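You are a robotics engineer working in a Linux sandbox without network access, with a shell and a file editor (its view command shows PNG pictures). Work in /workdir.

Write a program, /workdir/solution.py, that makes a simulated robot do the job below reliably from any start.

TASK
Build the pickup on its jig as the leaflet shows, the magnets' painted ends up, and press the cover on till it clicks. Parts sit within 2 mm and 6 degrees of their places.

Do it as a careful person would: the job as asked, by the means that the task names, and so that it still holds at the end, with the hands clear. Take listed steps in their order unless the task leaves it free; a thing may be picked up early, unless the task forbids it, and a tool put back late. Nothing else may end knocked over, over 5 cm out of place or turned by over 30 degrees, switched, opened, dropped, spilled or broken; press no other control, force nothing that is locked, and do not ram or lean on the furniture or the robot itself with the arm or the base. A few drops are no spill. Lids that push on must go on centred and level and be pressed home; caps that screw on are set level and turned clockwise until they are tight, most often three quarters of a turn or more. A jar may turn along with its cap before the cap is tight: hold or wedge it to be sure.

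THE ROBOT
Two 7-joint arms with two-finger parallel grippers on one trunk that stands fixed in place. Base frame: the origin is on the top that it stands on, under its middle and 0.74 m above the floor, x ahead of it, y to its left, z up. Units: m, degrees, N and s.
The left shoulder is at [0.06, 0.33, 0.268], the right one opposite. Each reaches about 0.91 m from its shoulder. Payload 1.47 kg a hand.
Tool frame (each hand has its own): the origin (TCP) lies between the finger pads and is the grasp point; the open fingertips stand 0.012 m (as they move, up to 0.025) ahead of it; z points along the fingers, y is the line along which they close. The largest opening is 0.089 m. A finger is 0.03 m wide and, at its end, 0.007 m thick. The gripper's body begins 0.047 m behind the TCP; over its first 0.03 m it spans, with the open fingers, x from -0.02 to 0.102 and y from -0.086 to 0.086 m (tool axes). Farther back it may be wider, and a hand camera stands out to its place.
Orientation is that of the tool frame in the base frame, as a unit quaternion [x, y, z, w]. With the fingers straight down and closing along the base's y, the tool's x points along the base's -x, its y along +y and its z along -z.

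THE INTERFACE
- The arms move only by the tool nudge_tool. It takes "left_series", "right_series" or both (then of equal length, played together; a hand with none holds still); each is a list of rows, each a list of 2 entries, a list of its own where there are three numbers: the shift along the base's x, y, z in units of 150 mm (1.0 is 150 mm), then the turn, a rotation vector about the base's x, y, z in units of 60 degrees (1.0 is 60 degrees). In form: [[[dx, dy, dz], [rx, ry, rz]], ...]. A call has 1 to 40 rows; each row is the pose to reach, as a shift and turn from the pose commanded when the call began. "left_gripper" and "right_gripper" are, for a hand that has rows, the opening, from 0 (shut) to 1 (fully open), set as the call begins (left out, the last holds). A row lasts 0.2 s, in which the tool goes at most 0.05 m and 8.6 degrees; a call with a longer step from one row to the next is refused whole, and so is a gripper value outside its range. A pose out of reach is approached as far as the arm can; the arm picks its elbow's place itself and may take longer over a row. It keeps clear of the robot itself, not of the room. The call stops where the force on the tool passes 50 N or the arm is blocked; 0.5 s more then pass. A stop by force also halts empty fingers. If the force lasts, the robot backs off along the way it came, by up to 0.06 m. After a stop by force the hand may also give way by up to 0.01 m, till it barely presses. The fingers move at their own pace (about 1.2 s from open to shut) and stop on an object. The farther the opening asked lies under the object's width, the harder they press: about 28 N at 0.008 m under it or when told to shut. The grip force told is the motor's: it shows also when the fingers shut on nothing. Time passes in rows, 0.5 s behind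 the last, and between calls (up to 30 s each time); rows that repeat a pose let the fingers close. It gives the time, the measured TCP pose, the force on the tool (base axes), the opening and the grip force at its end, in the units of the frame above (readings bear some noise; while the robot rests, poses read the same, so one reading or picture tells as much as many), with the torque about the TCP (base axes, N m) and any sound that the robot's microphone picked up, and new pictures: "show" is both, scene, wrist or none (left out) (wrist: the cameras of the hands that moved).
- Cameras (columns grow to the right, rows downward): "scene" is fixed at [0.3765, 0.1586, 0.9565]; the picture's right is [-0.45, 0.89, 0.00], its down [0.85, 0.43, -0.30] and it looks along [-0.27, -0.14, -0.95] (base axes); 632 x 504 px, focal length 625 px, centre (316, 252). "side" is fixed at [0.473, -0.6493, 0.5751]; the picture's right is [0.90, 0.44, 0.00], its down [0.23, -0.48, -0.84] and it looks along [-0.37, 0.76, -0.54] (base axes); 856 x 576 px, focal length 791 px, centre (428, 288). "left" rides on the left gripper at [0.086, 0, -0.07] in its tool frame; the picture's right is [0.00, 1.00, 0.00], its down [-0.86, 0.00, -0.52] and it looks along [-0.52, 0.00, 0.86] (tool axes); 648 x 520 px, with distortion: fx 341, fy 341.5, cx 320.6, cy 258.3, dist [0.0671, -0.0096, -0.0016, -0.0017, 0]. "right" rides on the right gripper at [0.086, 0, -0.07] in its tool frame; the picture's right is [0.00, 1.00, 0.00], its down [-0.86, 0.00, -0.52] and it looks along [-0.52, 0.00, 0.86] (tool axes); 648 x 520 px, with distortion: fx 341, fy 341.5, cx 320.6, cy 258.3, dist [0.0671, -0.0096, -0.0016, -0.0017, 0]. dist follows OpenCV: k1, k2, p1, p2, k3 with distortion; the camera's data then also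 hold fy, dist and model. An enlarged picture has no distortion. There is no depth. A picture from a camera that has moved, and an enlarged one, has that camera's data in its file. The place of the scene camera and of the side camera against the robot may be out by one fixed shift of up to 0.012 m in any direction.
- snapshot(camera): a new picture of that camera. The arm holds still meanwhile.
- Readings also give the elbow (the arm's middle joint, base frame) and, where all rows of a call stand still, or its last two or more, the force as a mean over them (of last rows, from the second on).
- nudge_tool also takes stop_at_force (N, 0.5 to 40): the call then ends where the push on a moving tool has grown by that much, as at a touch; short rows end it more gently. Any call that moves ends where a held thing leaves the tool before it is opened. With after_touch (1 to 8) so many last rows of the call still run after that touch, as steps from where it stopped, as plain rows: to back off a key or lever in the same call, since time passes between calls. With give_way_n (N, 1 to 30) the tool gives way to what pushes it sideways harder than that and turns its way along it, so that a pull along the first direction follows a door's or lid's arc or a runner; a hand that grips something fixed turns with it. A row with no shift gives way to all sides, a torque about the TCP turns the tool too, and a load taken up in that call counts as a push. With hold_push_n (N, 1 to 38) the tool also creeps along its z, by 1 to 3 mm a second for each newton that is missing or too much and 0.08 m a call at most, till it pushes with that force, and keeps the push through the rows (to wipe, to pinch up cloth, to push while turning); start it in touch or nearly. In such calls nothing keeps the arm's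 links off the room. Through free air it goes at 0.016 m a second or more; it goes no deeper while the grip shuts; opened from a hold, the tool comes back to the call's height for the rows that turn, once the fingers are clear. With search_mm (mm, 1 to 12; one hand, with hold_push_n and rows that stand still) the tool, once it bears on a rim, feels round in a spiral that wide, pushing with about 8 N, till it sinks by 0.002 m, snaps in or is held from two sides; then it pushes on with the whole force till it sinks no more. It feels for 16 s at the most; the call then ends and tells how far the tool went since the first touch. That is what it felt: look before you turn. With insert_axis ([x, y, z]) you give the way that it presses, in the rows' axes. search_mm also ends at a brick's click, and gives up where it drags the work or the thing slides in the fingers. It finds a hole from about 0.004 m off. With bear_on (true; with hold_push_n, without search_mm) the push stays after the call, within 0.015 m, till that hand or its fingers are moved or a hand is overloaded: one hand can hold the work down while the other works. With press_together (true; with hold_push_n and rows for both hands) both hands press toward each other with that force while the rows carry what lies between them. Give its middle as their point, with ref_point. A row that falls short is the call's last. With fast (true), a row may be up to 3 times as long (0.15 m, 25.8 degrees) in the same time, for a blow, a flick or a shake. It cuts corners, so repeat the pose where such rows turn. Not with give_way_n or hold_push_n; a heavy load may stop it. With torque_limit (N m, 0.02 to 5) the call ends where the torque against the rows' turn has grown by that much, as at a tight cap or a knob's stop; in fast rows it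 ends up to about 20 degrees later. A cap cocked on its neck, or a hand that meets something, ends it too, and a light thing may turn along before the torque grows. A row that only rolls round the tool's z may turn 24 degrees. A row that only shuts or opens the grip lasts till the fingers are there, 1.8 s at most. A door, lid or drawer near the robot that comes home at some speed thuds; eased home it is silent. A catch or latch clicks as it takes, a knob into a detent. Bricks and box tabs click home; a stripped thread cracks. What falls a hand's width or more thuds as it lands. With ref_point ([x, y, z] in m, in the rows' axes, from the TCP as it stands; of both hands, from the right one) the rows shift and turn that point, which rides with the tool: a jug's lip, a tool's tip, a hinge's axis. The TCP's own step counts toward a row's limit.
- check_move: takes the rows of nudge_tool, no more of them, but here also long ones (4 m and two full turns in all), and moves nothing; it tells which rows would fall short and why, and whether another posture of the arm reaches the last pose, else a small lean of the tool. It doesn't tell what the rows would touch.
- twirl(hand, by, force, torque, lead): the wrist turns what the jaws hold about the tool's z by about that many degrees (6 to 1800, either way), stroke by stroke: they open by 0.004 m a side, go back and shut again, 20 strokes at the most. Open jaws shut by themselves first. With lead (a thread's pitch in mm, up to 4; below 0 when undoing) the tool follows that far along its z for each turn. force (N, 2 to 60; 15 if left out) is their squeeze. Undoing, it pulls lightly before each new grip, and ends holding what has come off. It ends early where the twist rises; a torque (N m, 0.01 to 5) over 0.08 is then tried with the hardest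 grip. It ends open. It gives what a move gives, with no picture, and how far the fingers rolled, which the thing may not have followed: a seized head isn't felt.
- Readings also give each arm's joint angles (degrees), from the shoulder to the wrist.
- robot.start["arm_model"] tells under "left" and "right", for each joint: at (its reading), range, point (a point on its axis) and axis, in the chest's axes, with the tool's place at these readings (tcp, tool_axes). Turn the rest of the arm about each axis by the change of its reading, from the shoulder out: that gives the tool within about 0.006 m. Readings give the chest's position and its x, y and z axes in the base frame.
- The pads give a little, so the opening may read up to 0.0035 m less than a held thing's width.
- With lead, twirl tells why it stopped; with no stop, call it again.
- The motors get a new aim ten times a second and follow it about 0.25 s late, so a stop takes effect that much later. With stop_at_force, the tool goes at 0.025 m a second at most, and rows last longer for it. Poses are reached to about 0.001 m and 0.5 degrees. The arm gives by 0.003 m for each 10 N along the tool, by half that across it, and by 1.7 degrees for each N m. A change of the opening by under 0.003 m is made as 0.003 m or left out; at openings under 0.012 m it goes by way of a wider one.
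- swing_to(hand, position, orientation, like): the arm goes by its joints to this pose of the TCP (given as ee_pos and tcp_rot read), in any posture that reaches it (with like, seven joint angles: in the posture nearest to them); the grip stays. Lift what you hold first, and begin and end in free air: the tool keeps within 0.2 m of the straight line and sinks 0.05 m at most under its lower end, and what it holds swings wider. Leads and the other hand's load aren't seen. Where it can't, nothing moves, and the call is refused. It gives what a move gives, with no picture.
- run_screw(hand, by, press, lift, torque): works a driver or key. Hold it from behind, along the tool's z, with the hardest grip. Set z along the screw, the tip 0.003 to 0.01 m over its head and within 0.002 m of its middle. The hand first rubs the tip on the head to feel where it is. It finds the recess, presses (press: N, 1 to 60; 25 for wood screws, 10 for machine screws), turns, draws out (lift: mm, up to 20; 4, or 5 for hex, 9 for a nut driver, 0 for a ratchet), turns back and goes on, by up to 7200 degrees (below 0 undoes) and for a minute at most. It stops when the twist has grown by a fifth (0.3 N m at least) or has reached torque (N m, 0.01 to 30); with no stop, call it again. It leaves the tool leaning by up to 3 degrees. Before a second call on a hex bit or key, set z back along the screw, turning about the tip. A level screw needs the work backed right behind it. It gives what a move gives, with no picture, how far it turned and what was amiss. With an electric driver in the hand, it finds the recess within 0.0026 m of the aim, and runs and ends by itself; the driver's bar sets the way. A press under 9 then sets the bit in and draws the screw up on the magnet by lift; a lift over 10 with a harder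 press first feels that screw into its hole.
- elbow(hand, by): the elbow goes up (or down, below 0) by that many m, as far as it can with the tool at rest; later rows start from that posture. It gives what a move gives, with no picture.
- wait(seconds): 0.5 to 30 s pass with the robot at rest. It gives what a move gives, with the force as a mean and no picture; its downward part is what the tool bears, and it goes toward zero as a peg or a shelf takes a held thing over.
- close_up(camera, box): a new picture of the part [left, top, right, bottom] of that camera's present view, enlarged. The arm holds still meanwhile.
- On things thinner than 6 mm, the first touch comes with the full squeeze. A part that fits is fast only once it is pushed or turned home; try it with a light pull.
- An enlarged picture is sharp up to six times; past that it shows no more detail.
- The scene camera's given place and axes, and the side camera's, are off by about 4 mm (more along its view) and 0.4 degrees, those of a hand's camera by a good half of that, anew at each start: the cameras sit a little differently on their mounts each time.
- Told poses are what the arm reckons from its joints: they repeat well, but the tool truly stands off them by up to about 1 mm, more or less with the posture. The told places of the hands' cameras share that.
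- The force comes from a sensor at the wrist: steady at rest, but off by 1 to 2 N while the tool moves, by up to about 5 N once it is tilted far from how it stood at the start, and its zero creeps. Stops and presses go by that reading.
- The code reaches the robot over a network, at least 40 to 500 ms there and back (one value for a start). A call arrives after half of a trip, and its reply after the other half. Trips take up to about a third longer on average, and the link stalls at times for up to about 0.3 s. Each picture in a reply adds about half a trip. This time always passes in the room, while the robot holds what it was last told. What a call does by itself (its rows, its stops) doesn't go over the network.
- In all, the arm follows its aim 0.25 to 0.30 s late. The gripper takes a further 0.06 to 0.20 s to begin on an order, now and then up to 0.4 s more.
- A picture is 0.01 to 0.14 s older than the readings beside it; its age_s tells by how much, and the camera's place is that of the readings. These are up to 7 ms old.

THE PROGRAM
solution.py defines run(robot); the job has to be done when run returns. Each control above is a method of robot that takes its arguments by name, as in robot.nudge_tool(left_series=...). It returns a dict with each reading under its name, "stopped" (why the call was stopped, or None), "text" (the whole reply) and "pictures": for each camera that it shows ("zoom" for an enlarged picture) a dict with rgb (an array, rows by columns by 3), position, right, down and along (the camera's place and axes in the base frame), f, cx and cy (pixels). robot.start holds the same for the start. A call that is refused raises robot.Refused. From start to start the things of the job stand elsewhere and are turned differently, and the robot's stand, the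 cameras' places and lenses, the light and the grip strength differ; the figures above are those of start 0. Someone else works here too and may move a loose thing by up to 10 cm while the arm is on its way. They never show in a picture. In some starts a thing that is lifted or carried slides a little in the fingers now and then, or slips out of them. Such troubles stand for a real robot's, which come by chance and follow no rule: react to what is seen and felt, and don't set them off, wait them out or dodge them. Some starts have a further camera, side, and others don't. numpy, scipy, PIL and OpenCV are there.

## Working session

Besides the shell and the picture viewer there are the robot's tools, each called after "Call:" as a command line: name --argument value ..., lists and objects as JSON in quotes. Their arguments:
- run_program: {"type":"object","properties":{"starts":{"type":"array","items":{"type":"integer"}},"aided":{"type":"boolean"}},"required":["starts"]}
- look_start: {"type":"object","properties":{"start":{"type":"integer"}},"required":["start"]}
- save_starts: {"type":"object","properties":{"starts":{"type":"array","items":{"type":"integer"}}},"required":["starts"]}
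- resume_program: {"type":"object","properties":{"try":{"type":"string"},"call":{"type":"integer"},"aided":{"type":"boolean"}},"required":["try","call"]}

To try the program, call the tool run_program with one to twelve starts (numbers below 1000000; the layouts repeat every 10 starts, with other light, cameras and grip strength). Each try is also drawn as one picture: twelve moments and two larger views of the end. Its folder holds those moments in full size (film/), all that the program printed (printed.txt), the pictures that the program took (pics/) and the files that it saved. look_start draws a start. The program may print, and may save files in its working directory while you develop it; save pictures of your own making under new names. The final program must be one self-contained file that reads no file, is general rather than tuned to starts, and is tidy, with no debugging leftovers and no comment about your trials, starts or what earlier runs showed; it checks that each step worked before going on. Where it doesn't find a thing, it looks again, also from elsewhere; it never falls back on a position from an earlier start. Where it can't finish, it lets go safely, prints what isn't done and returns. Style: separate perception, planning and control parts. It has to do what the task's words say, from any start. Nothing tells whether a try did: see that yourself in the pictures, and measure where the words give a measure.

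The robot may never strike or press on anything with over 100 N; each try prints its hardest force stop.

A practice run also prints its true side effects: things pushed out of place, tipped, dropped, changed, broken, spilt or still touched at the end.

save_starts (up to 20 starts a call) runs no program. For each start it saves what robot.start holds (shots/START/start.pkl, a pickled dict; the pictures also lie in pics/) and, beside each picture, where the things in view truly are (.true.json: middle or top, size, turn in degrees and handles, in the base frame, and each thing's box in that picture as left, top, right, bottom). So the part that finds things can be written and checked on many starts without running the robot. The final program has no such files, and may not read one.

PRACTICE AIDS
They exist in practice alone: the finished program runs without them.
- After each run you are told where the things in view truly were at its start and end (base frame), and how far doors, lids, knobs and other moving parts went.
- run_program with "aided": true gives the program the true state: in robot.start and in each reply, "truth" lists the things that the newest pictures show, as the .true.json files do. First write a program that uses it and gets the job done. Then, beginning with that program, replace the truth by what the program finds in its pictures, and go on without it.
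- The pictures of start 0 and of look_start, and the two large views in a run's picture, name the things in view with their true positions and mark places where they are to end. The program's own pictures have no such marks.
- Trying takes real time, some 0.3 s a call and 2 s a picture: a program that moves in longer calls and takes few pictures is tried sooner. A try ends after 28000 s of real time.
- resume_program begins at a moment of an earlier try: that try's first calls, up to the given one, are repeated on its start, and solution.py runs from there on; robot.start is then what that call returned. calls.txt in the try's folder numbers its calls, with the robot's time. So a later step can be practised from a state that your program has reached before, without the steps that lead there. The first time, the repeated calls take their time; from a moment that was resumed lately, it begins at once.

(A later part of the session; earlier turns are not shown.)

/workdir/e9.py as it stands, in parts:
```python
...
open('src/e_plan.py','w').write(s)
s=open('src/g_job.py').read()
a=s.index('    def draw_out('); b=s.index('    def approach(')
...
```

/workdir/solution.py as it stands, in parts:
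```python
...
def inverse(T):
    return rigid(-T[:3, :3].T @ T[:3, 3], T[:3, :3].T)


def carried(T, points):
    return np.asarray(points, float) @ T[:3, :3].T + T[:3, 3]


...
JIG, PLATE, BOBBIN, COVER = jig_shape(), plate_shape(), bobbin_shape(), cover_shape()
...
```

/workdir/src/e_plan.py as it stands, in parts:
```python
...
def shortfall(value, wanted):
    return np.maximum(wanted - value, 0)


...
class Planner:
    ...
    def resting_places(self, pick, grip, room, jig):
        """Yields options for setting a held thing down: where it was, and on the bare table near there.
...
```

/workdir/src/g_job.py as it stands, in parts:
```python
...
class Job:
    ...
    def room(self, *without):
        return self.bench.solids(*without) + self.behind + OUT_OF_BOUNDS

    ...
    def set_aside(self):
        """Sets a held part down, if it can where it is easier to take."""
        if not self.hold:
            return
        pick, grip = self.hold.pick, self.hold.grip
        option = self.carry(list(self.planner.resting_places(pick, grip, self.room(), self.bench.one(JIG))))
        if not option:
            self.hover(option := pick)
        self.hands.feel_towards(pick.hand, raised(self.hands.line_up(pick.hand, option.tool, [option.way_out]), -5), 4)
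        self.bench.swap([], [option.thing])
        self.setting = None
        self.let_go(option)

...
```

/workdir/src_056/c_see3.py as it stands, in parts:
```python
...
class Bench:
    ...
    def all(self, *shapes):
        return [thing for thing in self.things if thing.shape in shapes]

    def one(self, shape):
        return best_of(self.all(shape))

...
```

```bash
cd /workdir && cat src/e_plan.py
```

```text
# ======================================================================================
# Planning: which hand takes a thing, how, in which posture and by which way
# ======================================================================================

TRUNK = [Solid(circle(46), 0, 92), Solid(rectangle(186, 50, x=-22), 92, 112),
         Solid(circle(20), 0, 700, rigid((-15, 0, 110), spin("y", -14))), Solid(rectangle(115, 120, x=-122), 780, 880)]
ARM_FEET = [Solid(circle(62, 60, y), 0, 12) for y in (-330, 330)]
# What the cameras don't look at stays out of bounds: the room beyond the bench, and the neighbours' places.
OUT_OF_BOUNDS = [Solid(rectangle(400, 3000, x=x), 0, 2000) for x in (-460, 810)]
OUT_OF_BOUNDS += [Solid(rectangle(3000, 800, y=y), 0, 300) for y in (-1060, 1060)]
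OUT_OF_BOUNDS += [Solid(rectangle(3000, 400, y=y), 0, 2000) for y in (-1080, 1080)]
UNSEEN_ROWS = [Solid(rectangle(600, 3000, x=x), 0, 280) for x in (-400, 620)]  # where tall things may stand
PARKED = np.array([90.0, -30, 0, 40, 0, 110, 0])
AWKWARD_COST = 160.0  # above which a grasp is worth a closer look, or making room for
DETOUR_COST = 1000.0  # of a grasp that only serves to set a part down somewhere else
SWING_COST = 120.0  # of carrying a part high, by the joints, in place of straight and low
TRAVEL_FLOOR = 56.0  # no part of a hand that goes by the joints comes lower
LOW_FLOOR, SKIM = 17.0, 9.0  # a part that is carried low keeps so far over this height, and over all that is higher


def back_row(jig, leaflet):
    """Whatever may stand along the back of the table, and wherever the leaflet may stand if it was not seen."""
    stand = LEAFLET.solids[0]
    unseen = [] if leaflet else [Solid(stand.outline, -400, 400, jig.pose @ rigid((0, 165, 0)) @ stand.pose)]
    return [Solid(rectangle(3000, 600, y=650), 0, 300, jig.pose)] + unseen


def is_tall(solid):
    return solid.high > 60


def other_hand(hand):
    return HANDS[1 - HANDS.index(hand)]


@cache
def finger_points(width, opening):
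    """Points that fill the room that the fingertips take up as they close from an opening to a width."""
    across = np.linspace(width / 2, opening / 2 + 7, 4)
    blades = list(itertools.product(np.linspace(-15, 15, 11), across, (0, -6, -12, -19, -26)))
    bosses = list(itertools.product((-8, -3, 3, 8), [opening / 2 + 13], (-8, -14, -20, -26)))
    points = np.array(blades + bosses) + [0, 0, tip_reach(width)]
    return np.vstack([points, points * [1, -1, 1]])


def shortfall(value, wanted):
    return np.maximum(wanted - value, 0)


def spheres_apart(centres, radii, other_centres, other_radii):
    """The least gap between two sets of spheres, for each of a stack."""
    squares = ((centres ** 2).sum(2)[:, :, None] + (other_centres ** 2).sum(2)[:, None]
               - 2 * centres @ other_centres.transpose(0, 2, 1))
    return (np.sqrt(np.maximum(squares, 0)) - radii[:, None] - other_radii).min((1, 2))


def between(start, goal, step):
    """Postures on the straight way from one to another."""
    return np.linspace(start, goal, int(np.abs(goal - start).max() / step) + 2)


def load_spheres(shape, grip, width):
    """Spheres, in the tool frame, that mark out a hand, its fingertips and the part between them."""
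    tips = list(itertools.product((-15, 0, 15), (-width / 2 - 7, width / 2 + 7), tip_reach(width) - np.array([0, 15])))
    points = np.vstack([tips, carried(grip, shape.edges[::len(shape.edges) // 60 + 1, 0])])
    return np.vstack([hand_spheres(width), np.c_[points, np.zeros(len(points))]])


def bowed(start, goal, bow, long_way):
    """Tool poses on a bow from one pose to another, turning about the upright the short or the long way round."""
    turn, chord = goal[:3, :3] @ start[:3, :3].T, gap(start, goal)[:3]
    yaw = wrapped(2 * heading(Rotation.from_matrix(turn).as_quat()[[3, 2]]))
    tip = untwist(rigid(R=spin("z", -yaw) @ turn))
    yaw -= np.copysign(360, yaw) * long_way
    count = int(max(np.linalg.norm(chord) * (1 + 2 * abs(bow)) / 16, np.hypot(yaw, np.linalg.norm(tip)) / 6)) + 2
    return np.array([rigid(start[:3, 3] + t * chord + 4 * t * (1 - t) * bow * np.cross(UP, chord),
                           spin("z", t * yaw) @ twist(t * tip)[:3, :3] @ start[:3, :3])
                     for t in np.linspace(0, 1, count)])


def skimming(way, load, room):
    """The poses of a way, each at the height at which a load just passes over what lies there."""
    centres, radii = np.array([carried(pose, load[:, :3]) for pose in way]), load[:, 3]
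    floor = np.full(centres.shape[:2], LOW_FLOOR)
    for solid in room:
        heights = solid.corners[:, 2]
        if heights.max() > LOW_FLOOR and not is_tall(solid):
            over = solid.distance(centres * [1, 1, 0] + UP * heights.mean()) < radii + 12
            floor[over] = np.maximum(floor[over], heights.max())
    rises = (floor + SKIM + radii - centres[..., 2]).max(1)
    rises[[0, -1]] = np.maximum(rises[[0, -1]], 0)
    rows = np.arange(len(way))
    levels = (way[:, 2, 3] + rises - 8 * np.maximum(np.abs(rows - rows[:, None]) - 1, 0)).max(1)
    return [raised(pose, level - pose[2, 3]) for pose, level in zip(way, levels)]


def restings(thing):
    """Ways of setting a thing on the table at its place: the pose to let it go in, the pose it settles in, and a cost.

    A long part that has fallen over is turned so far that it falls upright.
    """
    def lowered(pose):
        return raised(pose, -Thing(thing.shape, pose).corners[:, 2].min())

    level = flat(*thing.middle[:2], 0, heading(thing.pose[:3, 0]))
    if not thing.lies:
        return [(level, level, 0)] + [(lowered(thing.pose), level, 60)] * (thing.tilt > 3)
    turned = [level @ flat(0, 0, 0, turn) for turn in range(0, 360, 45)]
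    if not thing.roll:
        return [(pose, pose, 0) for pose in (lowered(pose @ inverse(level) @ thing.pose) for pose in turned)]
    tips = [(rigid(R=spin("x", np.copysign(roll, thing.roll))), cost) for roll, cost in ((28, 28), (38, 38), (48, 90))]
    if thing.roll == 180:
        tips = [(rigid((44 * end, 0, 0), spin("y", end * pitch)) @ rigid((-44 * end, 0, 0)), pitch - 40)
                for end in (1, -1) for pitch in (66, 74)]
    unturned = lowered(thing.pose)
    return [(unturned, unturned, 200)] + [(lowered(pose @ tip), pose, cost) for pose in turned for tip, cost in tips]


def free_shifts(thing, room):
    """Short level shifts that take a thing away from, or at least along, what is beside it."""
    points = thing.edges[:, 0]
    walls = [solid for solid in room + TRUNK + ARM_FEET if solid.corners[:, 2].max() > points[:, 2].min() + 3]
    return [shift for shift in (34 * level_direction(heading(thing.pose[:3, 1]) + turn) for turn in range(0, 360, 18))
            if all(wall.distance(points + share * shift).min() > min(wall.distance(points).min(), 0) - 3
                   for wall in walls for share in (0.3, 0.6, 0.9))]


@dataclass(eq=False)
class Option:
    """A pose in which a hand could do a piece of work, and the shift that takes it clear of the work."""
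    hand: str
    tool: np.ndarray
    cost: float
    jaws: tuple = (40.0, 40.0)  # the openings between which the fingers move there
    way_out: tuple = (0, 0, 0)
    thing: Thing = None
    grasp: Grasp = None
    hover: np.ndarray = None  # the pose above it at which the hand is free to travel
    posture: np.ndarray = None  # the arm's, while it hovers
    way: list = None  # the poses by which a part is carried there straight and low
    stroke: np.ndarray = None  # the shift by which the fingertips push a part along from there

    @property
    def close(self):
        return shifted(self.tool, self.way_out)

    @property
    def grip(self):
        """The thing's pose in the tool frame."""
        return inverse(self.tool) @ self.thing.pose


def viewpoints(centre, distance, yaws, mounts, slant=0.0):
    """Options for looking at a point past the fingers, best at some slant from straight above."""
    options = []
    for hand, yaw, lean in itertools.product(HANDS, yaws, (-16, -34, 2, -48, 14)):
        R = fingers_down(yaw, lean)
        eye = centre - distance * R @ spin("y", -16) @ UP
        options.append(Option(hand, rigid(eye - R @ mounts[hand][:3, 3], R), 1.5 * abs(abs(lean + 16) - slant)))
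    return options


class Planner:
    """Ranks poses and postures by their distance from the robot itself, its limits and the room, and finds ways."""

    def __init__(self, start):
        self.arms = {hand: Arm(start, hand) for hand in HANDS}
        self.columns = np.vstack([arm.column for arm in self.arms.values()])
        self.chance = np.random.default_rng(0)
        self.shunned = []  # options that came to nothing
        self.refused = {hand: [] for hand in HANDS}  # postures by or to which the robot would not go

    def keep_off(self, centres, radii):
        """How far each of a stack of sets of spheres is from the arms' columns."""
        return spheres_apart(centres, radii, self.columns[None, :, :3], self.columns[:, 3])

    def slanted(self, tool, shift, opening):
        """A shift upwards, slanted in the plane of the pads as far as the hand needs to get past the columns."""
        guard, across = guard_spheres(opening), tool[:3, 1]
        nearest = min(self.arms.values(), key=lambda arm: np.linalg.norm(arm.shoulder - tool[:3, 3]))
        outward = unit((tool[:3, 3] - nearest.shoulder) * [1, 1, 0])
        for slant in np.linspace(0, 0.6, 7):
            way = shift + slant * np.linalg.norm(shift) * (outward - across * (across @ outward))
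            keep_off = self.keep_off(carried(tool, guard[:, :3]) + np.linspace(0, way, 8)[:, None], guard[:, 3])
            if keep_off.min() > min(keep_off[0] - 0.5, 8):
                break
        return way

    def hovering(self, tool, opening):
        """The pose above a tool pose at which the hand is free to travel."""
        spheres = np.vstack([hand_spheres(40.0), LOAD_SPHERE])
        rise = max(TRAVEL_FLOOR + 10 - (carried(tool, spheres[:, :3])[:, 2] - spheres[:, 3]).min(), 0)
        return shifted(tool, self.slanted(tool, UP * rise, opening))

    def hand_cost(self, tool, jaws, room):
        """The cost of a tool pose's nearness to things; infinite if the hand would touch one."""
        tips, spheres = carried(tool, finger_points(*jaws)), hand_spheres(jaws[1])
        centres, radii = carried(tool, spheres[:, :3]), spheres[:, 3]
        guard = guard_spheres(jaws[1])
        keep_off = self.keep_off(carried(tool, guard[None, :, :3]), guard[:, 3])[0]
        if keep_off < 1.5 or tips[:, 2].min() < 0.2:
            return np.inf
        finger_room, hand_room = 99.0, (centres[:, 2] - radii).min()
        for solid in room + TRUNK:
            distance = solid.distance(tool[:3, 3])
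            if distance < 70:
                finger_room = min(finger_room, solid.distance(tips).min())
            if distance < 200:
                hand_room = min(hand_room, (solid.distance(centres) - radii).min())
            if finger_room < 0.2 or hand_room < 0:
                return np.inf
        return 1.5 * shortfall(finger_room, 5) ** 2 + 2 * shortfall(hand_room, 15) + 0.6 * shortfall(keep_off, 13) ** 2

    def robot_room(self, hand, centres, radii, link, idle):
        """How near each of a stack of arms comes to itself, to the other arm in the posture idle, and to the trunk."""
        pairs = [(link == k, link <= k - 3) for k in (5, 6, 7)]
        own = np.min([spheres_apart(centres[:, a], radii[a], centres[:, b], radii[b]) for a, b in pairs], 0)
        centres, radii = centres[:, link >= 3], radii[link >= 3]
        other = spheres_apart(centres, radii, *self.arms[other_hand(hand)].spheres(idle, 40.0)[:2])
        trunk = np.min([(solid.distance(centres) - radii).min(1) for solid in TRUNK], 0)
        return np.column_stack([own, other, trunk])

    def posture_costs(self, hand, postures, opening, room):
        arm = self.arms[hand]
        centres, radii, link = arm.spheres(postures, opening)
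        robot = self.robot_room(hand, centres, radii, link, PARKED).min(1)
        centres, radii = centres[:, (link >= 2) & (link < 7)], radii[(link >= 2) & (link < 7)]
        lowest = (centres[..., 2] - radii).min(1)
        clear = np.min([lowest] + [(solid.distance(centres) - radii).min(1) - 16 * is_tall(solid)
                                   for solid in room if solid.high > lowest.min() - 50], 0)
        margin, shoulder, elbow, wrist = arm.margin(postures), postures[:, 1], postures[:, 3], np.abs(postures[:, 5])
        costs = (0.03 * shortfall(robot, 50) ** 2 + 0.04 * shortfall(clear, 50) ** 2 + 0.1 * shortfall(margin, 25) ** 2
                 + 0.05 * shortfall(shoulder, -70) ** 2 + 0.05 * shortfall(elbow, 65) ** 2
                 + 0.05 * shortfall(wrist, 25) ** 2 + 0.04 * np.abs(postures[:, [2, 4]]).sum(1))
        return np.where((robot > 3) & (clear > 8) & (margin > 3) & (elbow > 32), costs, np.inf)

    def ranked(self, options, now, room):
        """Yields the options that the robot can take up, each with a posture, the cheaper ones first.

        now: the present posture of each arm; a long way from there counts against an option.
        """
        order, unknown = itertools.count(), 16  # what is put on an option's cost till its posture is known
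        queue = [(option.cost + unknown, next(order), False, option) for option in options]
        heapq.heapify(queue)
        while queue:
            _, _, is_clear, option = heapq.heappop(queue)
            if option.posture is not None:
                yield from filter(None, [self.confirmed(option, room)])
            elif not is_clear:
                cost = option.cost + self.hand_cost(option.tool, option.jaws, room) + 40 * self.failures_like(option)
                if np.isfinite(cost):
                    heapq.heappush(queue, (cost + unknown, next(order), True, replace(option, cost=cost)))
            else:
                for cost, posture in self.best_postures(option, now[option.hand], room):
                    heapq.heappush(queue, (cost, next(order), True, replace(option, cost=cost, posture=posture)))

    def confirmed(self, option, room):
        """An option with the pose and posture in which the arm hovers over it; None if it can't go down from there."""
        opening = option.jaws[1]
        if option.thing and option.thing.corners[:, 2].min() < 3:
            option = replace(option, way_out=self.slanted(option.tool, option.thing.way_out, opening))
        hover = self.hovering(option.close, opening)
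        postures = [self.arms[option.hand].follow(option.posture, pose) for pose in (option.tool, hover)]
        if any(posture is None for posture in postures):
            return None
        poses = [option.tool, *np.linspace(option.close, hover, 4)]
        cost = sum(self.hand_cost(pose, option.jaws, room) for pose in poses)
        cost += self.posture_costs(option.hand, np.array(postures), opening, room).sum()
        return replace(option, hover=hover, posture=postures[1]) if np.isfinite(cost) else None

    def failures_like(self, option):
        gaps = [gap(failed.tool, option.tool) for failed in self.shunned if failed.hand == option.hand]
        return sum(np.linalg.norm(way[:3]) < 25 and np.linalg.norm(way[3:]) < 20 for way in gaps)

    def refusals_near(self, hand, postures):
        return sum((np.abs(postures - refused).max(1) < 12 for refused in self.refused[hand]), np.zeros(len(postures)))

    def best_postures(self, option, now, room):
        """Yields (cost, posture) for a few unlike postures that reach an option's pose."""
        postures = self.arms[option.hand].postures(option.tool, 6.0)
        if len(postures):
            way = np.abs(postures - now)
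            costs = option.cost + 0.015 * way.sum(1) + 0.1 * shortfall(150, way[:, 0]) + 12 * (way.max(1) > 35)
            costs += self.posture_costs(option.hand, postures, option.jaws[1], room)
            costs += 30 * self.refusals_near(option.hand, postures)
            costs += sum(80 * (np.abs(postures - failed.posture).max(1) < 30)
                         for failed in self.shunned if failed.hand == option.hand)
            for _ in range(3):
                best = costs.argmin()
                if np.isfinite(costs[best]):
                    yield costs[best], postures[best]
                costs[np.abs(postures - postures[best]).max(1) < 40] = np.inf

    def carrying(self, start, posture, options, load, room, ceiling=DETOUR_COST):
        """The cheapest of some options to which a hand can carry its load straight and low, with that way; or None."""
        def costed(option):
            cost = option.cost + self.hand_cost(option.tool, option.jaws, room) + 40 * self.failures_like(option)
            return replace(option, cost=cost + 0.05 * np.linalg.norm(gap(start, option.tool)[3:]))

        best = Option(None, None, ceiling)
        for option in sorted(map(costed, options), key=lambda option: option.cost)[:8]:
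            for bow, long_way in ((0, False), (0.15, False), (-0.15, False), (0, True), (0.35, False), (-0.35, False)):
                cost = option.cost + 80 * abs(bow) + 25 * long_way
                if cost + 15 < best.cost:
                    way = skimming(bowed(start, option.close, bow, long_way), load, room)
                    cost += self.way_cost(option, posture, way, room)
                    best = replace(option, cost=cost, way=way) if cost < best.cost else best
        return best if best.way else None

    def way_cost(self, option, posture, way, room):
        """The cost of the postures that an arm drifts through on a way to an option; infinite if it can't follow."""
        postures = []
        for pose in way[:-1:2] + [way[-1], option.tool]:
            posture = self.arms[option.hand].follow(posture, pose)
            if posture is None:
                return np.inf
            postures.append(posture)
        leeway = self.leeway(option.hand, np.array(postures), option.jaws[1], room, PARKED)[:, :-1]
        costs = self.posture_costs(option.hand, np.array(postures), option.jaws[1], room)
        margin = self.arms[option.hand].margin(np.array(postures)).min()
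        cost = costs[-1] + 0.3 * costs.max() + 8 * shortfall(margin, 10)
        return cost if (leeway >= np.minimum(leeway[[0, -1]].min(0) - 2, 15)).all() else np.inf

    def elbow_room(self, points, solids):
        """How far some points are from some solids, and from where the robot's own parts hinder a hand."""
        return min(self.keep_off(points[None], np.full(len(points), 70.0))[0],
                   *(solid.distance(points).min() - 80 for solid in TRUNK),
                   *(solid.distance(points).min() for solid in solids))

    def resting_places(self, pick, grip, room, jig):
        """Yields options for setting a held thing down: where it was, and on the bare table near there.

        A magnet can roll, so it is kept back from the table's edge, which the jig's front faces.
        """
        def option(release, rest, cost):
            tool = raised(release, 1) @ inverse(grip)
            jaws = pick.jaws[0], max(pick.jaws[1], 50 * (pick.thing.roll == 180))
            return Option(pick.hand, tool, cost, jaws, 22 * (-tool[:3, 2] if pick.thing.roll else UP), rest)

        yield option(pick.thing.pose, pick.thing, 400)
        places = itertools.product(restings(pick.thing), (30, 60, 90, 130, 170), range(0, 360, 30))
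        for (release, rest, cost), distance, direction in places:
            shift = distance * level_direction(direction)
            rest = Thing(pick.thing.shape, shifted(rest, shift))
            free = self.elbow_room(rest.corners, room)
            if free > 3:
                if rest.lies:
                    tool, wanted = next(rest.grasps())
                    cost += min(self.hand_cost(tool, wanted.jaws, room), 100)
                if rest.shape in MAGNETS:
                    cost += 0.6 * shortfall(carried(inverse(jig.pose), rest.middle)[1], 0)
                yield option(shifted(release, shift), rest, cost + distance / 5 + 3 * shortfall(free, 30))

    def pushes(self, thing, shift, ground, room):
        """Yields options for setting the shut fingertips down behind a thing, in order to push it along by a shift.

        ground: what they may bear on besides the table, as it is too heavy to be dragged along.
        """
        ahead, points, shut = unit(shift), thing.edges[:, 0], (0.0, 0.0)
        rear = (points @ ahead)[np.abs((points - thing.middle) @ np.cross(UP, ahead)) < 16].min()
        floor = floor_under(thing.middle + ahead * (rear - 10 - thing.middle @ ahead), ground)
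        if floor > points[:, 2].min() + 3:
            return
        spots = [(0, offset) for offset in (0, -10, 10)]
        spots += [(lean, 15 * np.sign(lean)) for lean in (-15, 15, -30, 30, -42, 42)]
        for turn, (lean, offset) in itertools.product((0, 90, 180, 270), spots):
            R = fingers_down(heading(ahead) + turn, lean)
            tool = grasp(np.r_[thing.middle[:2], floor + 1.5], 0.0, R, offset).tool
            tips = carried(tool, finger_points(*shut))
            tool = shifted(tool, ahead * (rear - 5 - (tips @ ahead)[tips[:, 2] < points[:, 2].max() + 4].max()))
            cost = abs(offset) + leaning_cost(lean) + self.hand_cost(shifted(tool, shift), shut, room)
            yield from (Option(hand, tool, cost, shut, UP * 22, stroke=shift) for hand in HANDS if np.isfinite(cost))

    def leeway(self, hand, postures, opening, room, idle):
        """For each posture: the room to the robot's own parts, to each tall thing, and to the floor of travel."""
        centres, radii, link = self.arms[hand].spheres(postures, opening, loaded=True)
        moving, guard = link >= 2, guard_spheres(opening)
        tall = [(solid.distance(centres[:, moving]) - radii[moving]).min(1) for solid in filter(is_tall, room)]
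        return np.column_stack([self.robot_room(hand, centres, radii, link, idle),
                                self.keep_off(self.arms[hand].on_tool(postures, guard[:, :3]), guard[:, 3]),
                                *tall, (centres[:, moving, 2] - radii[moving]).min(1) - TRAVEL_FLOOR])

    def route(self, hand, start, goal, opening, room, idle, berth):
        """Postures that lead from one to another by straight joint moves with a wide berth, or None."""
        ends = self.leeway(hand, np.array([start, goal]), opening, room, idle).min(0)
        wanted = np.minimum(ends - 2, berth * np.r_[25, 100, 35, np.full(len(ends) - 4, 25), 0])

        def clear_share(a, b):
            postures = between(a, b, 2.5)
            clear = (self.leeway(hand, postures, opening, room, idle) >= wanted).all(1)
            for refused in self.refused[hand]:
                away = min(15, 0.7 * np.abs([start, goal] - refused).max(1).min())
                clear &= np.abs(postures - refused).max(1) >= away
            return 1.0 if clear.all() else max(clear.argmin() - 1, 0) / len(clear)

        path = [start, goal] if clear_share(start, goal) == 1 else self.explore(hand, start, goal, clear_share)
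        if path is None:
            return None
        route = [start]
        while len(path) > 1:
            farthest = next(k for k in range(len(path) - 1, 0, -1) if k == 1 or clear_share(path[0], path[k]) == 1)
            route.append(path[farthest])
            path = path[farthest:]
        return [leg for a, b in zip(route, route[1:]) for leg in self.legs(hand, a, b)]

    def explore(self, hand, start, goal, clear_share):
        """Grows a tree of clear moves from either end until the two meet."""
        limits = self.arms[hand].limits + [8, -8]
        trees = [[[start]], [[goal]]]

        def grow(tree, towards):
            branch = min(tree, key=lambda path: np.abs(path[-1] - towards)[:6].sum())
            share = clear_share(branch[-1], towards)
            tree.append(branch + [branch[-1] + share * (towards - branch[-1])])
            return tree[-1], share == 1

        for turn in range(300):
            centre = start + self.chance.random() * (goal - start)
            sample = np.clip(centre + self.chance.normal(0, 20 + turn / 4, 7), *limits.T)
            ours, _ = grow(trees[turn % 2], sample)
            theirs, met = grow(trees[1 - turn % 2], ours[-1])
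            if met:
                return (ours + theirs[-2::-1])[::-1 if turn % 2 else 1]
        return None

    def legs(self, hand, start, goal):
        """A joint move cut into pieces, in each of which the tool keeps near a straight line."""
        for count in range(1, 9):
            postures = np.linspace(start, goal, 2 * count + 1)
            points = self.arms[hand].frames(postures)[1][:, 7]
            bulge = np.linalg.norm(points[1::2] - (points[:-1:2] + points[2::2]) / 2, axis=1)
            if bulge.max() < 60 and np.abs(goal - start)[:6].max() < 90 * count:
                break
        return list(postures[2::2])
```

```bash
cd /workdir && python - <<'E'
import re
p='src/e_plan.py'; s=open(p).read()
s=s.replace("def resting_places(self, pick, grip, room, jig):","def resting_places(self, pick, grip, room, jigs):")
s=s.replace("cost += 0.6 * shortfall(carried(inverse(jig.pose), rest.middle)[1], 0)","cost += sum(0.6 * shortfall(carried(inverse(jig.pose), rest.middle)[1], 0) for jig in jigs)")
open(p,'w').write(s)
p='src/g_job.py'; s=open(p).read()
s=s.replace("self.room(), self.bench.one(JIG))))","self.room(), self.bench.all(JIG))))")
open(p,'w').write(s)
E
diff -r src src_056; grep -n "def all\|def one\|def knows" -A4 src/c_see3.py; cat src/*.py > solution.py; python -m py_compile solution.py && python -m pyflakes solution.py 2>/dev/null; awk 'length>120' solution.py | wc -l; grep -n "open(\|import os\|pickle\|truth" solution.py; cp solution.py final_062.py; cp -r src src_062; md5sum solution.py
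```

```text
diff -r src/e_plan.py src_056/e_plan.py
332,336c332,333
<     def resting_places(self, pick, grip, room, jigs):
<         """Yields options for setting a held thing down: where it was, and on the bare table near there.
< 
<         A magnet can roll, so it is kept back from the table's edge, which the jig's front faces.
<         """
---
>     def resting_places(self, pick, grip, room):
>         """Yields options for setting a held thing down: where it was, and on the bare table near there."""
352,353d348
<                 if rest.shape in MAGNETS:
<                     cost += sum(0.6 * shortfall(carried(inverse(jig.pose), rest.middle)[1], 0) for jig in jigs)
diff -r src/g_job.py src_056/g_job.py
382c382
<         option = self.carry(list(self.planner.resting_places(pick, grip, self.room(), self.bench.all(JIG))))
---
>         option = self.carry(list(self.planner.resting_places(pick, grip, self.room())))
14:    def all(self, *shapes):
15-        return [thing for thing in self.things if thing.shape in shapes]
16-
17:    def one(self, shape):
18-        return best_of(self.all(shape))
19-
20:    def knows(self, *shapes):
21-        return all(any(thing.support > 0 for thing in self.all(shape)) for shape in shapes)
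22-
23-    def swap(self, old, new):
24-        self.things = [thing for thing in self.things if thing not in old] + new
0
c79f6bf4218588c9591bdf8cbecd5e52  solution.py
```

Call:
run_program --starts '[500,1501,2502,3503,4504,5505,6506,7507,8508,9509,31512,47513]'

```text
start 500: the program ran to its end; ended at 561 s after 282 calls; force stops 0; side effects: none; picture: runs/062_start500/film.png
truly, at the start (base frame, m): copper base plate middle [0.188, -0.175, 0.018], turned 92.0 degrees; wound bobbin middle [0.113, -0.235, 0.017], turned 162.0 degrees; blue-tipped pole magnet middle [0.219, -0.036, 0.01], turned 3.0 degrees; blue-tipped pole magnet middle [0.093, 0.198, 0.01], turned -110.0 degrees; red-tipped pole magnet middle [0.166, 0.228, 0.011], turned -4.0 degrees; red-tipped pole magnet middle [0.165, 0.171, 0.011], turned 44.0 degrees; blue-tipped pole magnet middle [0.075, 0.136, 0.01], turned -132.0 degrees; blue-tipped pole magnet middle [0.123, 0.216, 0.02], turned -90.0 degrees; pickup cover middle [0.023, -0.14, 0.013], turned -77.0 degrees; pickup parts board middle [0.125, -0.178, 0.009], turned 92.0 degrees; magnet rack middle [0.123, 0.18, 0.009], turned 90.0 degrees; pickup jig middle [0.133, -0.03, 0.019], turned 90.0 degrees
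truly, at the end (base frame, m): copper base plate middle [0.137, -0.03, 0.028], turned 90.0 degrees; wound bobbin middle [0.137, -0.031, 0.037], turned 90.0 degrees; blue-tipped pole magnet middle [0.133, -0.046, 0.039], turned 15.0 degrees; blue-tipped pole magnet middle [0.133, -0.004, 0.039], turned 87.0 degrees; red-tipped pole magnet middle [0.133, -0.036, 0.04], turned -6.0 degrees; red-tipped pole magnet middle [0.133, -0.025, 0.04], turned -30.0 degrees; blue-tipped pole magnet middle [0.133, -0.015, 0.039], turned -106.0 degrees; blue-tipped pole magnet middle [0.133, -0.056, 0.039], turned -75.0 degrees; pickup cover middle [0.133, -0.031, 0.039], turned -90.0 degrees

start 1501: the program ran to its end; ended at 440 s after 273 calls; force stops 0; side effects: none; picture: runs/062_start1501/film.png
truly, at the start (base frame, m): copper base plate middle [0.116, 0.02, 0.018], turned -88.0 degrees; wound bobbin middle [0.18, 0.022, 0.017], turned -88.0 degrees; blue-tipped pole magnet middle [0.103, -0.237, 0.01], turned -165.0 degrees; blue-tipped pole magnet middle [0.208, -0.401, 0.01], turned 106.0 degrees; red-tipped pole magnet middle [0.177, -0.344, 0.021], turned 90.0 degrees; red-tipped pole magnet middle [0.144, -0.406, 0.011], turned 37.0 degrees; blue-tipped pole magnet middle [0.215, -0.369, 0.01], turned -91.0 degrees; blue-tipped pole magnet middle [0.134, -0.431, 0.01], turned -4.0 degrees; pickup cover middle [0.241, 0.025, 0.016], turned -88.0 degrees; pickup leaflet middle [0.477, -0.176, 0.133], turned -76.0 degrees; red plug middle [0.219, -0.8, 0.006], turned 90.0 degrees; pickup parts board middle [0.179, 0.022, 0.009], turned -88.0 degrees; red patch lead middle [0.239, -0.717, 0.003]; pickup jig middle [0.167, -0.17,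 0.019], turned -90.0 degrees; red plug middle [0.259, -0.8, 0.006], turned 86.0 degrees; blue plug middle [0.301, -0.8, 0.006], turned 125.0 degrees
truly, at the end (base frame, m): copper base plate middle [0.163, -0.17, 0.028], turned -90.0 degrees; wound bobbin middle [0.163, -0.17, 0.037], turned -90.0 degrees; blue-tipped pole magnet middle [0.167, -0.186, 0.039], turned -147.0 degrees; blue-tipped pole magnet middle [0.167, -0.144, 0.039], turned 165.0 degrees; red-tipped pole magnet middle [0.167, -0.165, 0.04], turned 90.0 degrees; red-tipped pole magnet middle [0.167, -0.175, 0.04], turned 138.0 degrees; blue-tipped pole magnet middle [0.167, -0.155, 0.039], turned -20.0 degrees; blue-tipped pole magnet middle [0.167, -0.196, 0.039], turned 96.0 degrees; pickup cover middle [0.167, -0.17, 0.039], turned -90.0 degrees

start 2502: the program ran to its end; ended at 415 s after 260 calls; force stops 0; side effects: none; picture: runs/062_start2502/film.png
truly, at the start (base frame, m): copper base plate middle [0.124, 0.197, 0.018], turned -90.0 degrees; wound bobbin middle [0.213, 0.226, 0.017], turned 74.0 degrees; blue-tipped pole magnet middle [0.109, -0.151, 0.01], turned 13.0 degrees; blue-tipped pole magnet middle [0.212, -0.156, 0.01], turned -39.0 degrees; red-tipped pole magnet middle [0.136, -0.121, 0.011], turned -144.0 degrees; red-tipped pole magnet middle [0.206, -0.209, 0.011], turned -61.0 degrees; blue-tipped pole magnet middle [0.177, -0.168, 0.02], turned 90.0 degrees; blue-tipped pole magnet middle [0.14, -0.169, 0.01], turned 1.0 degrees; pickup cover middle [0.299, 0.155, 0.013], turned -163.0 degrees; pickup leaflet middle [0.501, -0.013, 0.133], turned -95.0 degrees; magnet rack middle [0.177, -0.18, 0.009], turned -90.0 degrees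; pickup parts board middle [0.187, 0.197, 0.009], turned -90.0 degrees; yellow patch lead middle [0.403, -0.516, 0.003]; blue patch lead middle [0.321, -0.516, 0.003]; pickup jig middle [0.167, 0.03, 0.019], turned -90.0 degrees; red patch lead middle [0.239, -0.517, 0.003]
truly, at the end (base frame, m): copper base plate middle [0.163, 0.03, 0.028], turned -90.0 degrees; wound bobbin middle [0.163, 0.03, 0.037], turned -90.0 degrees; blue-tipped pole magnet middle [0.167, 0.045, 0.039], turned 15.0 degrees; blue-tipped pole magnet middle [0.167, 0.004, 0.039], turned -93.0 degrees; red-tipped pole magnet middle [0.167, 0.035, 0.04], turned -136.0 degrees; red-tipped pole magnet middle [0.167, 0.025, 0.04], turned -5.0 degrees; blue-tipped pole magnet middle [0.167, 0.014, 0.039], turned 47.0 degrees; blue-tipped pole magnet middle [0.167, 0.056, 0.039], turned -15.0 degrees; pickup cover middle [0.167, 0.03, 0.039], turned -90.0 degrees
red magnet in hole 4: the fingers met something on their way down

start 3503: the program ran to its end; ended at 372 s after 239 calls; force stops 0; side effects: none; picture: runs/062_start3503/film.png
truly, at the start (base frame, m): copper base plate middle [0.114, 0.12, 0.018], turned -90.0 degrees; wound bobbin middle [0.171, 0.171, 0.017], turned 96.0 degrees; blue-tipped pole magnet middle [0.227, -0.328, 0.01], turned 171.0 degrees; red-tipped pole magnet middle [0.177, -0.34, 0.021], turned 90.0 degrees; blue-tipped pole magnet middle [0.177, -0.268, 0.02], turned 90.0 degrees; blue-tipped pole magnet middle [0.177, -0.316, 0.02], turned 90.0 degrees; pickup cover middle [0.286, 0.097, 0.011], turned 84.0 degrees; pickup leaflet middle [0.502, -0.035, 0.133], turned -84.0 degrees; yellow patch lead middle [0.403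, -0.616, 0.003]; blue patch lead middle [0.321, -0.616, 0.003]; yellow plug middle [0.383, -0.7, 0.006], turned 96.0 degrees; yellow plug middle [0.423, -0.7, 0.006], turned 65.0 degrees; blue plug middle [0.341, -0.7, 0.006], turned 87.0 degrees; blue plug middle [0.301, -0.7, 0.006], turned 125.0 degrees; pickup jig middle [0.167, -0.07, 0.019], turned -90.0 degrees; pickup parts board middle [0.177, 0.12, 0.009], turned -90.0 degrees
truly, at the end (base frame, m): copper base plate middle [0.163, -0.07, 0.028], turned -90.0 degrees; wound bobbin middle [0.163, -0.07, 0.037], turned -90.0 degrees; blue-tipped pole magnet middle [0.167, -0.055, 0.039], turned 135.0 degrees; blue-tipped pole magnet middle [0.167, -0.086, 0.039], turned 166.0 degrees; red-tipped pole magnet middle [0.167, -0.065, 0.04], turned -15.0 degrees; red-tipped pole magnet middle [0.167, -0.075, 0.04], turned 31.0 degrees; blue-tipped pole magnet middle [0.167, -0.044, 0.039], turned 90.0 degrees; blue-tipped pole magnet middle [0.167, -0.096, 0.039], turned 45.0 degrees; pickup cover middle [0.167, -0.07, 0.039], turned -90.0 degrees

start 4504: the program ran to its end; ended at 1148 s after 504 calls; force stops 0; side effects: none; picture: runs/062_start4504/film.png
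truly, at the start (base frame, m): copper base plate middle [0.108, 0.179, 0.018], turned -92.0 degrees; wound bobbin middle [0.172, 0.177, 0.017], turned -92.0 degrees; blue-tipped pole magnet middle [0.082, 0.063, 0.01], turned 96.0 degrees; blue-tipped pole magnet middle [0.177, -0.192, 0.02], turned 90.0 degrees; red-tipped pole magnet middle [0.223, -0.13, 0.011], turned 86.0 degrees; red-tipped pole magnet middle [0.142, -0.16, 0.011], turned -116.0 degrees; blue-tipped pole magnet middle [0.212, -0.185, 0.01], turned 80.0 degrees; blue-tipped pole magnet middle [0.22, -0.225, 0.01], turned -120.0 degrees; pickup cover middle [0.284, 0.126, 0.007], turned -119.0 degrees; pickup leaflet middle [0.483, 0.055, 0.133], turned -94.0 degrees; magnet rack middle [0.177, -0.18, 0.009], turned -90.0 degrees; pickup parts board middle [0.171, 0.177, 0.009], turned -92.0 degrees; pickup jig middle [0.167, 0.03, 0.019], turned -90.0 degrees
truly, at the end (base frame, m): copper base plate middle [0.163, 0.03, 0.028], turned -90.0 degrees; wound bobbin middle [0.163, 0.031, 0.037], turned -90.0 degrees; blue-tipped pole magnet middle [0.167, 0.056, 0.039], turned 80.0 degrees; blue-tipped pole magnet middle [0.167, 0.005, 0.039], turned -75.0 degrees; red-tipped pole magnet middle [0.167, 0.035, 0.04], turned 75.0 degrees; red-tipped pole magnet middle [0.167, 0.025, 0.04], turned -135.0 degrees; blue-tipped pole magnet middle [0.167, 0.015, 0.039], turned -39.0 degrees; blue-tipped pole magnet middle [0.167, 0.046, 0.039], turned -59.0 degrees; pickup cover middle [0.167, 0.031, 0.039], turned -90.0 degrees
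blue magnet in hole 2: stopped in row 12 (left hand): the held thing left the tool; the commanded pose is now the measured one
blue magnet in hole 6: it had to be set down for another grasp
blue magnet in hole 6: the fingers met something on their way down
blue magnet in hole 6: the fingers met something on their way down
blue magnet in hole 6: the fingers met something on their way down
blue magnet in hole 6: the fingers met something on their way down
blue magnet in hole 6: the fingers met something on their way down
blue magnet in hole 6: the fingers met something on their way down
blue magnet in hole 6: it had to be set down for another grasp
blue magnet in hole 6: the fingers met something on their way down
blue magnet in hole 6: the fingers met something on their way down
blue magnet in hole 6: it stays 16.1 mm above its seat

start 5505: the program ran to its end; ended at 515 s after 313 calls; force stops 0; side effects: none; picture: runs/062_start5505/film.png
truly, at the start (base frame, m): copper base plate middle [0.116, 0.054, 0.018], turned -93.0 degrees; wound bobbin middle [0.18, 0.05, 0.017], turned -93.0 degrees; blue-tipped pole magnet middle [0.28, -0.29, 0.01], turned -118.0 degrees; blue-tipped pole magnet middle [0.153, -0.347, 0.01], turned 29.0 degrees; red-tipped pole magnet middle [0.214, -0.308, 0.011], turned 69.0 degrees; red-tipped pole magnet middle [0.215, -0.366, 0.011], turned -122.0 degrees; blue-tipped pole magnet middle [0.184, -0.318, 0.02], turned 89.0 degrees; blue-tipped pole magnet middle [0.139, -0.381, 0.01], turned 173.0 degrees; pickup cover middle [0.241, 0.047, 0.016], turned -93.0 degrees; pickup leaflet middle [0.462, -0.066, 0.133], turned -83.0 degrees; red plug middle [0.219, -0.75, 0.006], turned 90.0 degrees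; red patch lead middle [0.239, -0.667, 0.003]; red plug middle [0.259, -0.75, 0.006], turned 86.0 degrees; blue plug middle [0.301, -0.75, 0.006], turned 125.0 degrees; blue patch lead middle [0.321, -0.666, 0.003]; blue plug middle [0.341, -0.75, 0.006], turned 87.0 degrees
truly, at the end (base frame, m): copper base plate middle [0.163, -0.12, 0.028], turned -90.0 degrees; wound bobbin middle [0.163, -0.12, 0.037], turned -90.0 degrees; blue-tipped pole magnet middle [0.167, -0.104, 0.039], turned -75.0 degrees; blue-tipped pole magnet middle [0.167, -0.146, 0.039], turned 30.0 degrees; red-tipped pole magnet middle [0.167, -0.125, 0.04], turned 87.0 degrees; red-tipped pole magnet middle [0.168, -0.115, 0.04], turned -100.0 degrees; blue-tipped pole magnet middle [0.167, -0.136, 0.039], turned 136.0 degrees; blue-tipped pole magnet middle [0.167, -0.094, 0.039], turned -78.0 degrees; pickup cover middle [0.167, -0.12, 0.039], turned -90.0 degrees

start 6506: the program ran to its end; ended at 466 s after 272 calls; force stops 0; side effects: none; picture: runs/062_start6506/film.png
truly, at the start (base frame, m): copper base plate middle [0.115, 0.2, 0.018], turned -100.0 degrees; wound bobbin middle [0.178, 0.189, 0.017], turned -100.0 degrees; blue-tipped pole magnet middle [0.236, -0.279, 0.01], turned -100.0 degrees; blue-tipped pole magnet middle [0.136, -0.214, 0.01], turned 140.0 degrees; red-tipped pole magnet middle [0.227, -0.163, 0.011], turned 157.0 degrees; red-tipped pole magnet middle [0.141, -0.169, 0.003], turned -90.0 degrees; blue-tipped pole magnet middle [0.219, -0.194, 0.01], turned 11.0 degrees; blue-tipped pole magnet middle [0.177, -0.216, 0.02], turned 90.0 degrees; pickup cover middle [0.28, 0.139, 0.014], turned 164.0 degrees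; pickup leaflet middle [0.504, 0.052, 0.133], turned -77.0 degrees; magnet rack middle [0.177, -0.18, 0.009], turned -90.0 degrees; pickup jig middle [0.167, 0.03, 0.019], turned -90.0 degrees; yellow patch lead middle [0.403, -0.516, 0.003]; blue patch lead middle [0.321, -0.516, 0.003]; pickup parts board middle [0.177, 0.189, 0.009], turned -100.0 degrees; red patch lead middle [0.239, -0.517, 0.003]
truly, at the end (base frame, m): copper base plate middle [0.163, 0.03, 0.028], turned -90.0 degrees; wound bobbin middle [0.163, 0.03, 0.037], turned -90.0 degrees; blue-tipped pole magnet middle [0.167, 0.045, 0.039], turned -105.0 degrees; blue-tipped pole magnet middle [0.167, 0.004, 0.039], turned 100.0 degrees; red-tipped pole magnet middle [0.167, 0.035, 0.04], turned 167.0 degrees; red-tipped pole magnet middle [0.167, 0.025, 0.04], turned -120.0 degrees; blue-tipped pole magnet middle [0.167, 0.014, 0.039], turned -15.0 degrees; blue-tipped pole magnet middle [0.167, 0.056, 0.039], turned 90.0 degrees; pickup cover middle [0.167, 0.03, 0.039], turned 90.0 degrees

start 7507: the program ran to its end; ended at 534 s after 328 calls; force stops 0; side effects: none; picture: runs/062_start7507/film.png
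truly, at the start (base frame, m): copper base plate middle [0.107, 0.146, 0.018], turned -79.0 degrees; wound bobbin middle [0.172, 0.192, 0.017], turned 72.0 degrees; blue-tipped pole magnet middle [0.288, -0.131, 0.01], turned 28.0 degrees; blue-tipped pole magnet middle [0.218, -0.263, 0.003], turned -175.0 degrees; red-tipped pole magnet middle [0.199, -0.218, 0.021], turned 69.0 degrees; red-tipped pole magnet middle [0.207, -0.194, 0.021], turned 82.0 degrees; blue-tipped pole magnet middle [0.205, -0.286, 0.01], turned -102.0 degrees; blue-tipped pole magnet middle [0.173, -0.285, 0.02], turned 69.0 degrees; pickup cover middle [0.282, 0.179, 0.013], turned -120.0 degrees; pickup leaflet middle [0.499, -0.031, 0.133], turned -76.0 degrees; magnet rack middle [0.186, -0.252, 0.009], turned -111.0 degrees; pickup parts board middle [0.169, 0.158, 0.009], turned -79.0 degrees; pickup jig middle [0.167, -0.02, 0.019], turned -90.0 degrees; yellow patch lead middle [0.403, -0.566, 0.003]; blue patch lead middle [0.321, -0.566, 0.003]
truly, at the end (base frame, m): copper base plate middle [0.163, -0.02, 0.028], turned -90.0 degrees; wound bobbin middle [0.163, -0.02, 0.037], turned -90.0 degrees; blue-tipped pole magnet middle [0.167, -0.004, 0.039], turned 45.0 degrees; blue-tipped pole magnet middle [0.168, -0.046, 0.039], turned -2.0 degrees; red-tipped pole magnet middle [0.167, -0.015, 0.04], turned 75.0 degrees; red-tipped pole magnet middle [0.167, -0.025, 0.04], turned 64.0 degrees; blue-tipped pole magnet middle [0.167, 0.006, 0.039], turned 59.0 degrees; blue-tipped pole magnet middle [0.167, -0.035, 0.039], turned 89.0 degrees; pickup cover middle [0.167, -0.02, 0.039], turned -90.0 degrees
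blue magnet in hole 5: stopped in row 14 (left hand): the held thing left the tool; the commanded pose is now the measured one
blue magnet in hole 1: it had to be set down for another grasp
blue magnet in hole 6: the fingers closed to 6.4 mm

start 8508: the program ran to its end; ended at 702 s after 366 calls; force stops 0; side effects: none; picture: runs/062_start8508/film.png
truly, at the start (base frame, m): copper base plate middle [0.106, 0.025, 0.018], turned -94.0 degrees; wound bobbin middle [0.17, 0.021, 0.017], turned -94.0 degrees; blue-tipped pole magnet middle [0.25, -0.333, 0.01], turned -125.0 degrees; blue-tipped pole magnet middle [0.177, -0.344, 0.02], turned -145.0 degrees; red-tipped pole magnet middle [0.209, -0.412, 0.011], turned 27.0 degrees; red-tipped pole magnet middle [0.222, -0.379, 0.011], turned 29.0 degrees; blue-tipped pole magnet middle [0.225, -0.327, 0.01], turned -35.0 degrees; blue-tipped pole magnet middle [0.137, -0.409, 0.01], turned -15.0 degrees; pickup cover middle [0.303, -0.074, 0.007], turned -62.0 degrees; pickup leaflet middle [0.496, -0.121, 0.133], turned -79.0 degrees; red plug middle [0.219, -0.8, 0.006], turned 90.0 degrees; red patch lead middle [0.24, -0.717, 0.003]; red plug middle [0.259, -0.8, 0.006], turned 86.0 degrees; blue plug middle [0.301, -0.8, 0.006], turned 125.0 degrees; blue patch lead middle [0.321, -0.716, 0.003]; blue plug middle [0.341, -0.8, 0.006], turned 87.0 degrees
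truly, at the end (base frame, m): copper base plate middle [0.163, -0.17, 0.028], turned -90.0 degrees; wound bobbin middle [0.164, -0.17, 0.037], turned -90.0 degrees; blue-tipped pole magnet middle [0.167, -0.186, 0.039], turned -105.0 degrees; blue-tipped pole magnet middle [0.167, -0.144, 0.039], turned -136.0 degrees; red-tipped pole magnet middle [0.167, -0.165, 0.04], turned 35.0 degrees; red-tipped pole magnet middle [0.167, -0.175, 0.04], turned 72.0 degrees; blue-tipped pole magnet middle [0.167, -0.155, 0.039], turned -14.0 degrees; blue-tipped pole magnet middle [0.168, -0.196, 0.039], turned -29.0 degrees; pickup cover middle [0.168, -0.17, 0.039], turned -90.0 degrees
red magnet in hole 3: stopped in row 11 (left hand): the held thing left the tool; the commanded pose is now the measured one
red magnet in hole 4: it had to be set down for another grasp

start 9509: the program ran to its end; ended at 368 s after 255 calls; force stops 0; side effects: none; picture: runs/062_start9509/film.png
truly, at the start (base frame, m): copper base plate middle [0.117, 0.088, 0.018], turned -88.0 degrees; wound bobbin middle [0.181, 0.09, 0.017], turned -88.0 degrees; blue-tipped pole magnet middle [0.099, -0.22, 0.01], turned 129.0 degrees; red-tipped pole magnet middle [0.135, -0.225, 0.011], turned 116.0 degrees; red-tipped pole magnet middle [0.225, -0.312, 0.011], turned -142.0 degrees; blue-tipped pole magnet middle [0.145, -0.268, 0.01], turned 119.0 degrees; blue-tipped pole magnet middle [0.141, -0.247, 0.01], turned 18.0 degrees; pickup cover middle [0.31, 0.057, 0.012], turned 31.0 degrees; pickup leaflet middle [0.505, -0.114, 0.133], turned -80.0 degrees; yellow patch lead middle [0.403, -0.616, 0.003]; blue patch lead middle [0.321, -0.616, 0.003];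 red patch lead middle [0.239, -0.617, 0.003]; yellow plug middle [0.383, -0.7, 0.006], turned 96.0 degrees; yellow plug middle [0.423, -0.7, 0.006], turned 65.0 degrees; blue plug middle [0.341, -0.7, 0.006], turned 87.0 degrees; pickup jig middle [0.167, -0.07, 0.019], turned -90.0 degrees
truly, at the end (base frame, m): copper base plate middle [0.163, -0.07, 0.028], turned -90.0 degrees; wound bobbin middle [0.163, -0.07, 0.037], turned -90.0 degrees; blue-tipped pole magnet middle [0.167, -0.055, 0.039], turned 165.0 degrees; blue-tipped pole magnet middle [0.167, -0.086, 0.039], turned 136.0 degrees; red-tipped pole magnet middle [0.167, -0.076, 0.04], turned 115.0 degrees; red-tipped pole magnet middle [0.167, -0.065, 0.04], turned -158.0 degrees; blue-tipped pole magnet middle [0.167, -0.096, 0.039], turned 82.0 degrees; blue-tipped pole magnet middle [0.167, -0.044, 0.039], turned 45.0 degrees; pickup cover middle [0.167, -0.07, 0.039], turned -90.0 degrees

start 31512: the program ran to its end; ended at 447 s after 238 calls; force stops 0; side effects: none; picture: runs/062_start31512/film.png
truly, at the start (base frame, m): copper base plate middle [0.124, 0.197, 0.018], turned -90.0 degrees; wound bobbin middle [0.213, 0.226, 0.017], turned 74.0 degrees; blue-tipped pole magnet middle [0.109, -0.151, 0.01], turned 13.0 degrees; blue-tipped pole magnet middle [0.212, -0.156, 0.01], turned -39.0 degrees; red-tipped pole magnet middle [0.136, -0.121, 0.011], turned -144.0 degrees; red-tipped pole magnet middle [0.206, -0.209, 0.011], turned -61.0 degrees; blue-tipped pole magnet middle [0.177, -0.168, 0.02], turned 90.0 degrees; blue-tipped pole magnet middle [0.14, -0.169, 0.01], turned 1.0 degrees; pickup cover middle [0.299, 0.155, 0.013], turned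 -163.0 degrees; pickup leaflet middle [0.501, -0.013, 0.133], turned -95.0 degrees; pickup parts board middle [0.187, 0.197, 0.009], turned -90.0 degrees; magnet rack middle [0.177, -0.18, 0.009], turned -90.0 degrees; pickup jig middle [0.167, 0.03, 0.019], turned -90.0 degrees; yellow patch lead middle [0.403, -0.516, 0.003]; blue patch lead middle [0.321, -0.516, 0.003]
truly, at the end (base frame, m): copper base plate middle [0.163, 0.03, 0.028], turned -90.0 degrees; wound bobbin middle [0.163, 0.03, 0.037], turned -90.0 degrees; blue-tipped pole magnet middle [0.167, 0.014, 0.039], turned 15.0 degrees; blue-tipped pole magnet middle [0.167, 0.004, 0.039], turned -101.0 degrees; red-tipped pole magnet middle [0.167, 0.035, 0.04], turned -125.0 degrees; red-tipped pole magnet middle [0.167, 0.024, 0.04], turned -16.0 degrees; blue-tipped pole magnet middle [0.167, 0.045, 0.039], turned 82.0 degrees; blue-tipped pole magnet middle [0.167, 0.056, 0.039], turned -15.0 degrees; pickup cover middle [0.167, 0.03, 0.039], turned -90.0 degrees

start 47513: the program ran to its end; ended at 462 s after 273 calls; force stops 0; side effects: none; picture: runs/062_start47513/film.png
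truly, at the start (base frame, m): copper base plate middle [0.114, 0.12, 0.018], turned -90.0 degrees; wound bobbin middle [0.171, 0.171, 0.017], turned 96.0 degrees; blue-tipped pole magnet middle [0.118, -0.195, 0.01], turned 172.0 degrees; blue-tipped pole magnet middle [0.227, -0.328, 0.01], turned 171.0 degrees; red-tipped pole magnet middle [0.209, -0.232, 0.011], turned -23.0 degrees; blue-tipped pole magnet middle [0.177, -0.268, 0.02], turned 90.0 degrees; blue-tipped pole magnet middle [0.177, -0.316, 0.02], turned 90.0 degrees; pickup cover middle [0.286, 0.097, 0.011], turned 84.0 degrees; pickup leaflet middle [0.502, -0.035, 0.133], turned -84.0 degrees; red plug middle [0.219, -0.7, 0.006], turned 90.0 degrees; red plug middle [0.259, -0.7, 0.006], turned 86.0 degrees; blue plug middle [0.301, -0.7, 0.006], turned 125.0 degrees; red patch lead middle [0.239, -0.617, 0.003]; blue plug middle [0.341, -0.7, 0.006], turned 87.0 degrees; blue patch lead middle [0.321, -0.616, 0.003]; yellow plug middle [0.383, -0.7, 0.006], turned 96.0 degrees
truly, at the end (base frame, m): copper base plate middle [0.164, -0.07, 0.028], turned -90.0 degrees; wound bobbin middle [0.163, -0.071, 0.037], turned -90.0 degrees; blue-tipped pole magnet middle [0.167, -0.055, 0.039], turned 130.0 degrees; blue-tipped pole magnet middle [0.167, -0.086, 0.039], turned 164.0 degrees; red-tipped pole magnet middle [0.167, -0.065, 0.04], turned -8.0 degrees; red-tipped pole magnet middle [0.167, -0.076, 0.04], turned 45.0 degrees; blue-tipped pole magnet middle [0.167, -0.044, 0.039], turned 90.0 degrees; blue-tipped pole magnet middle [0.166, -0.097, 0.039], turned 47.0 degrees; pickup cover middle [0.167, -0.071, 0.039], turned 90.0 degrees
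```

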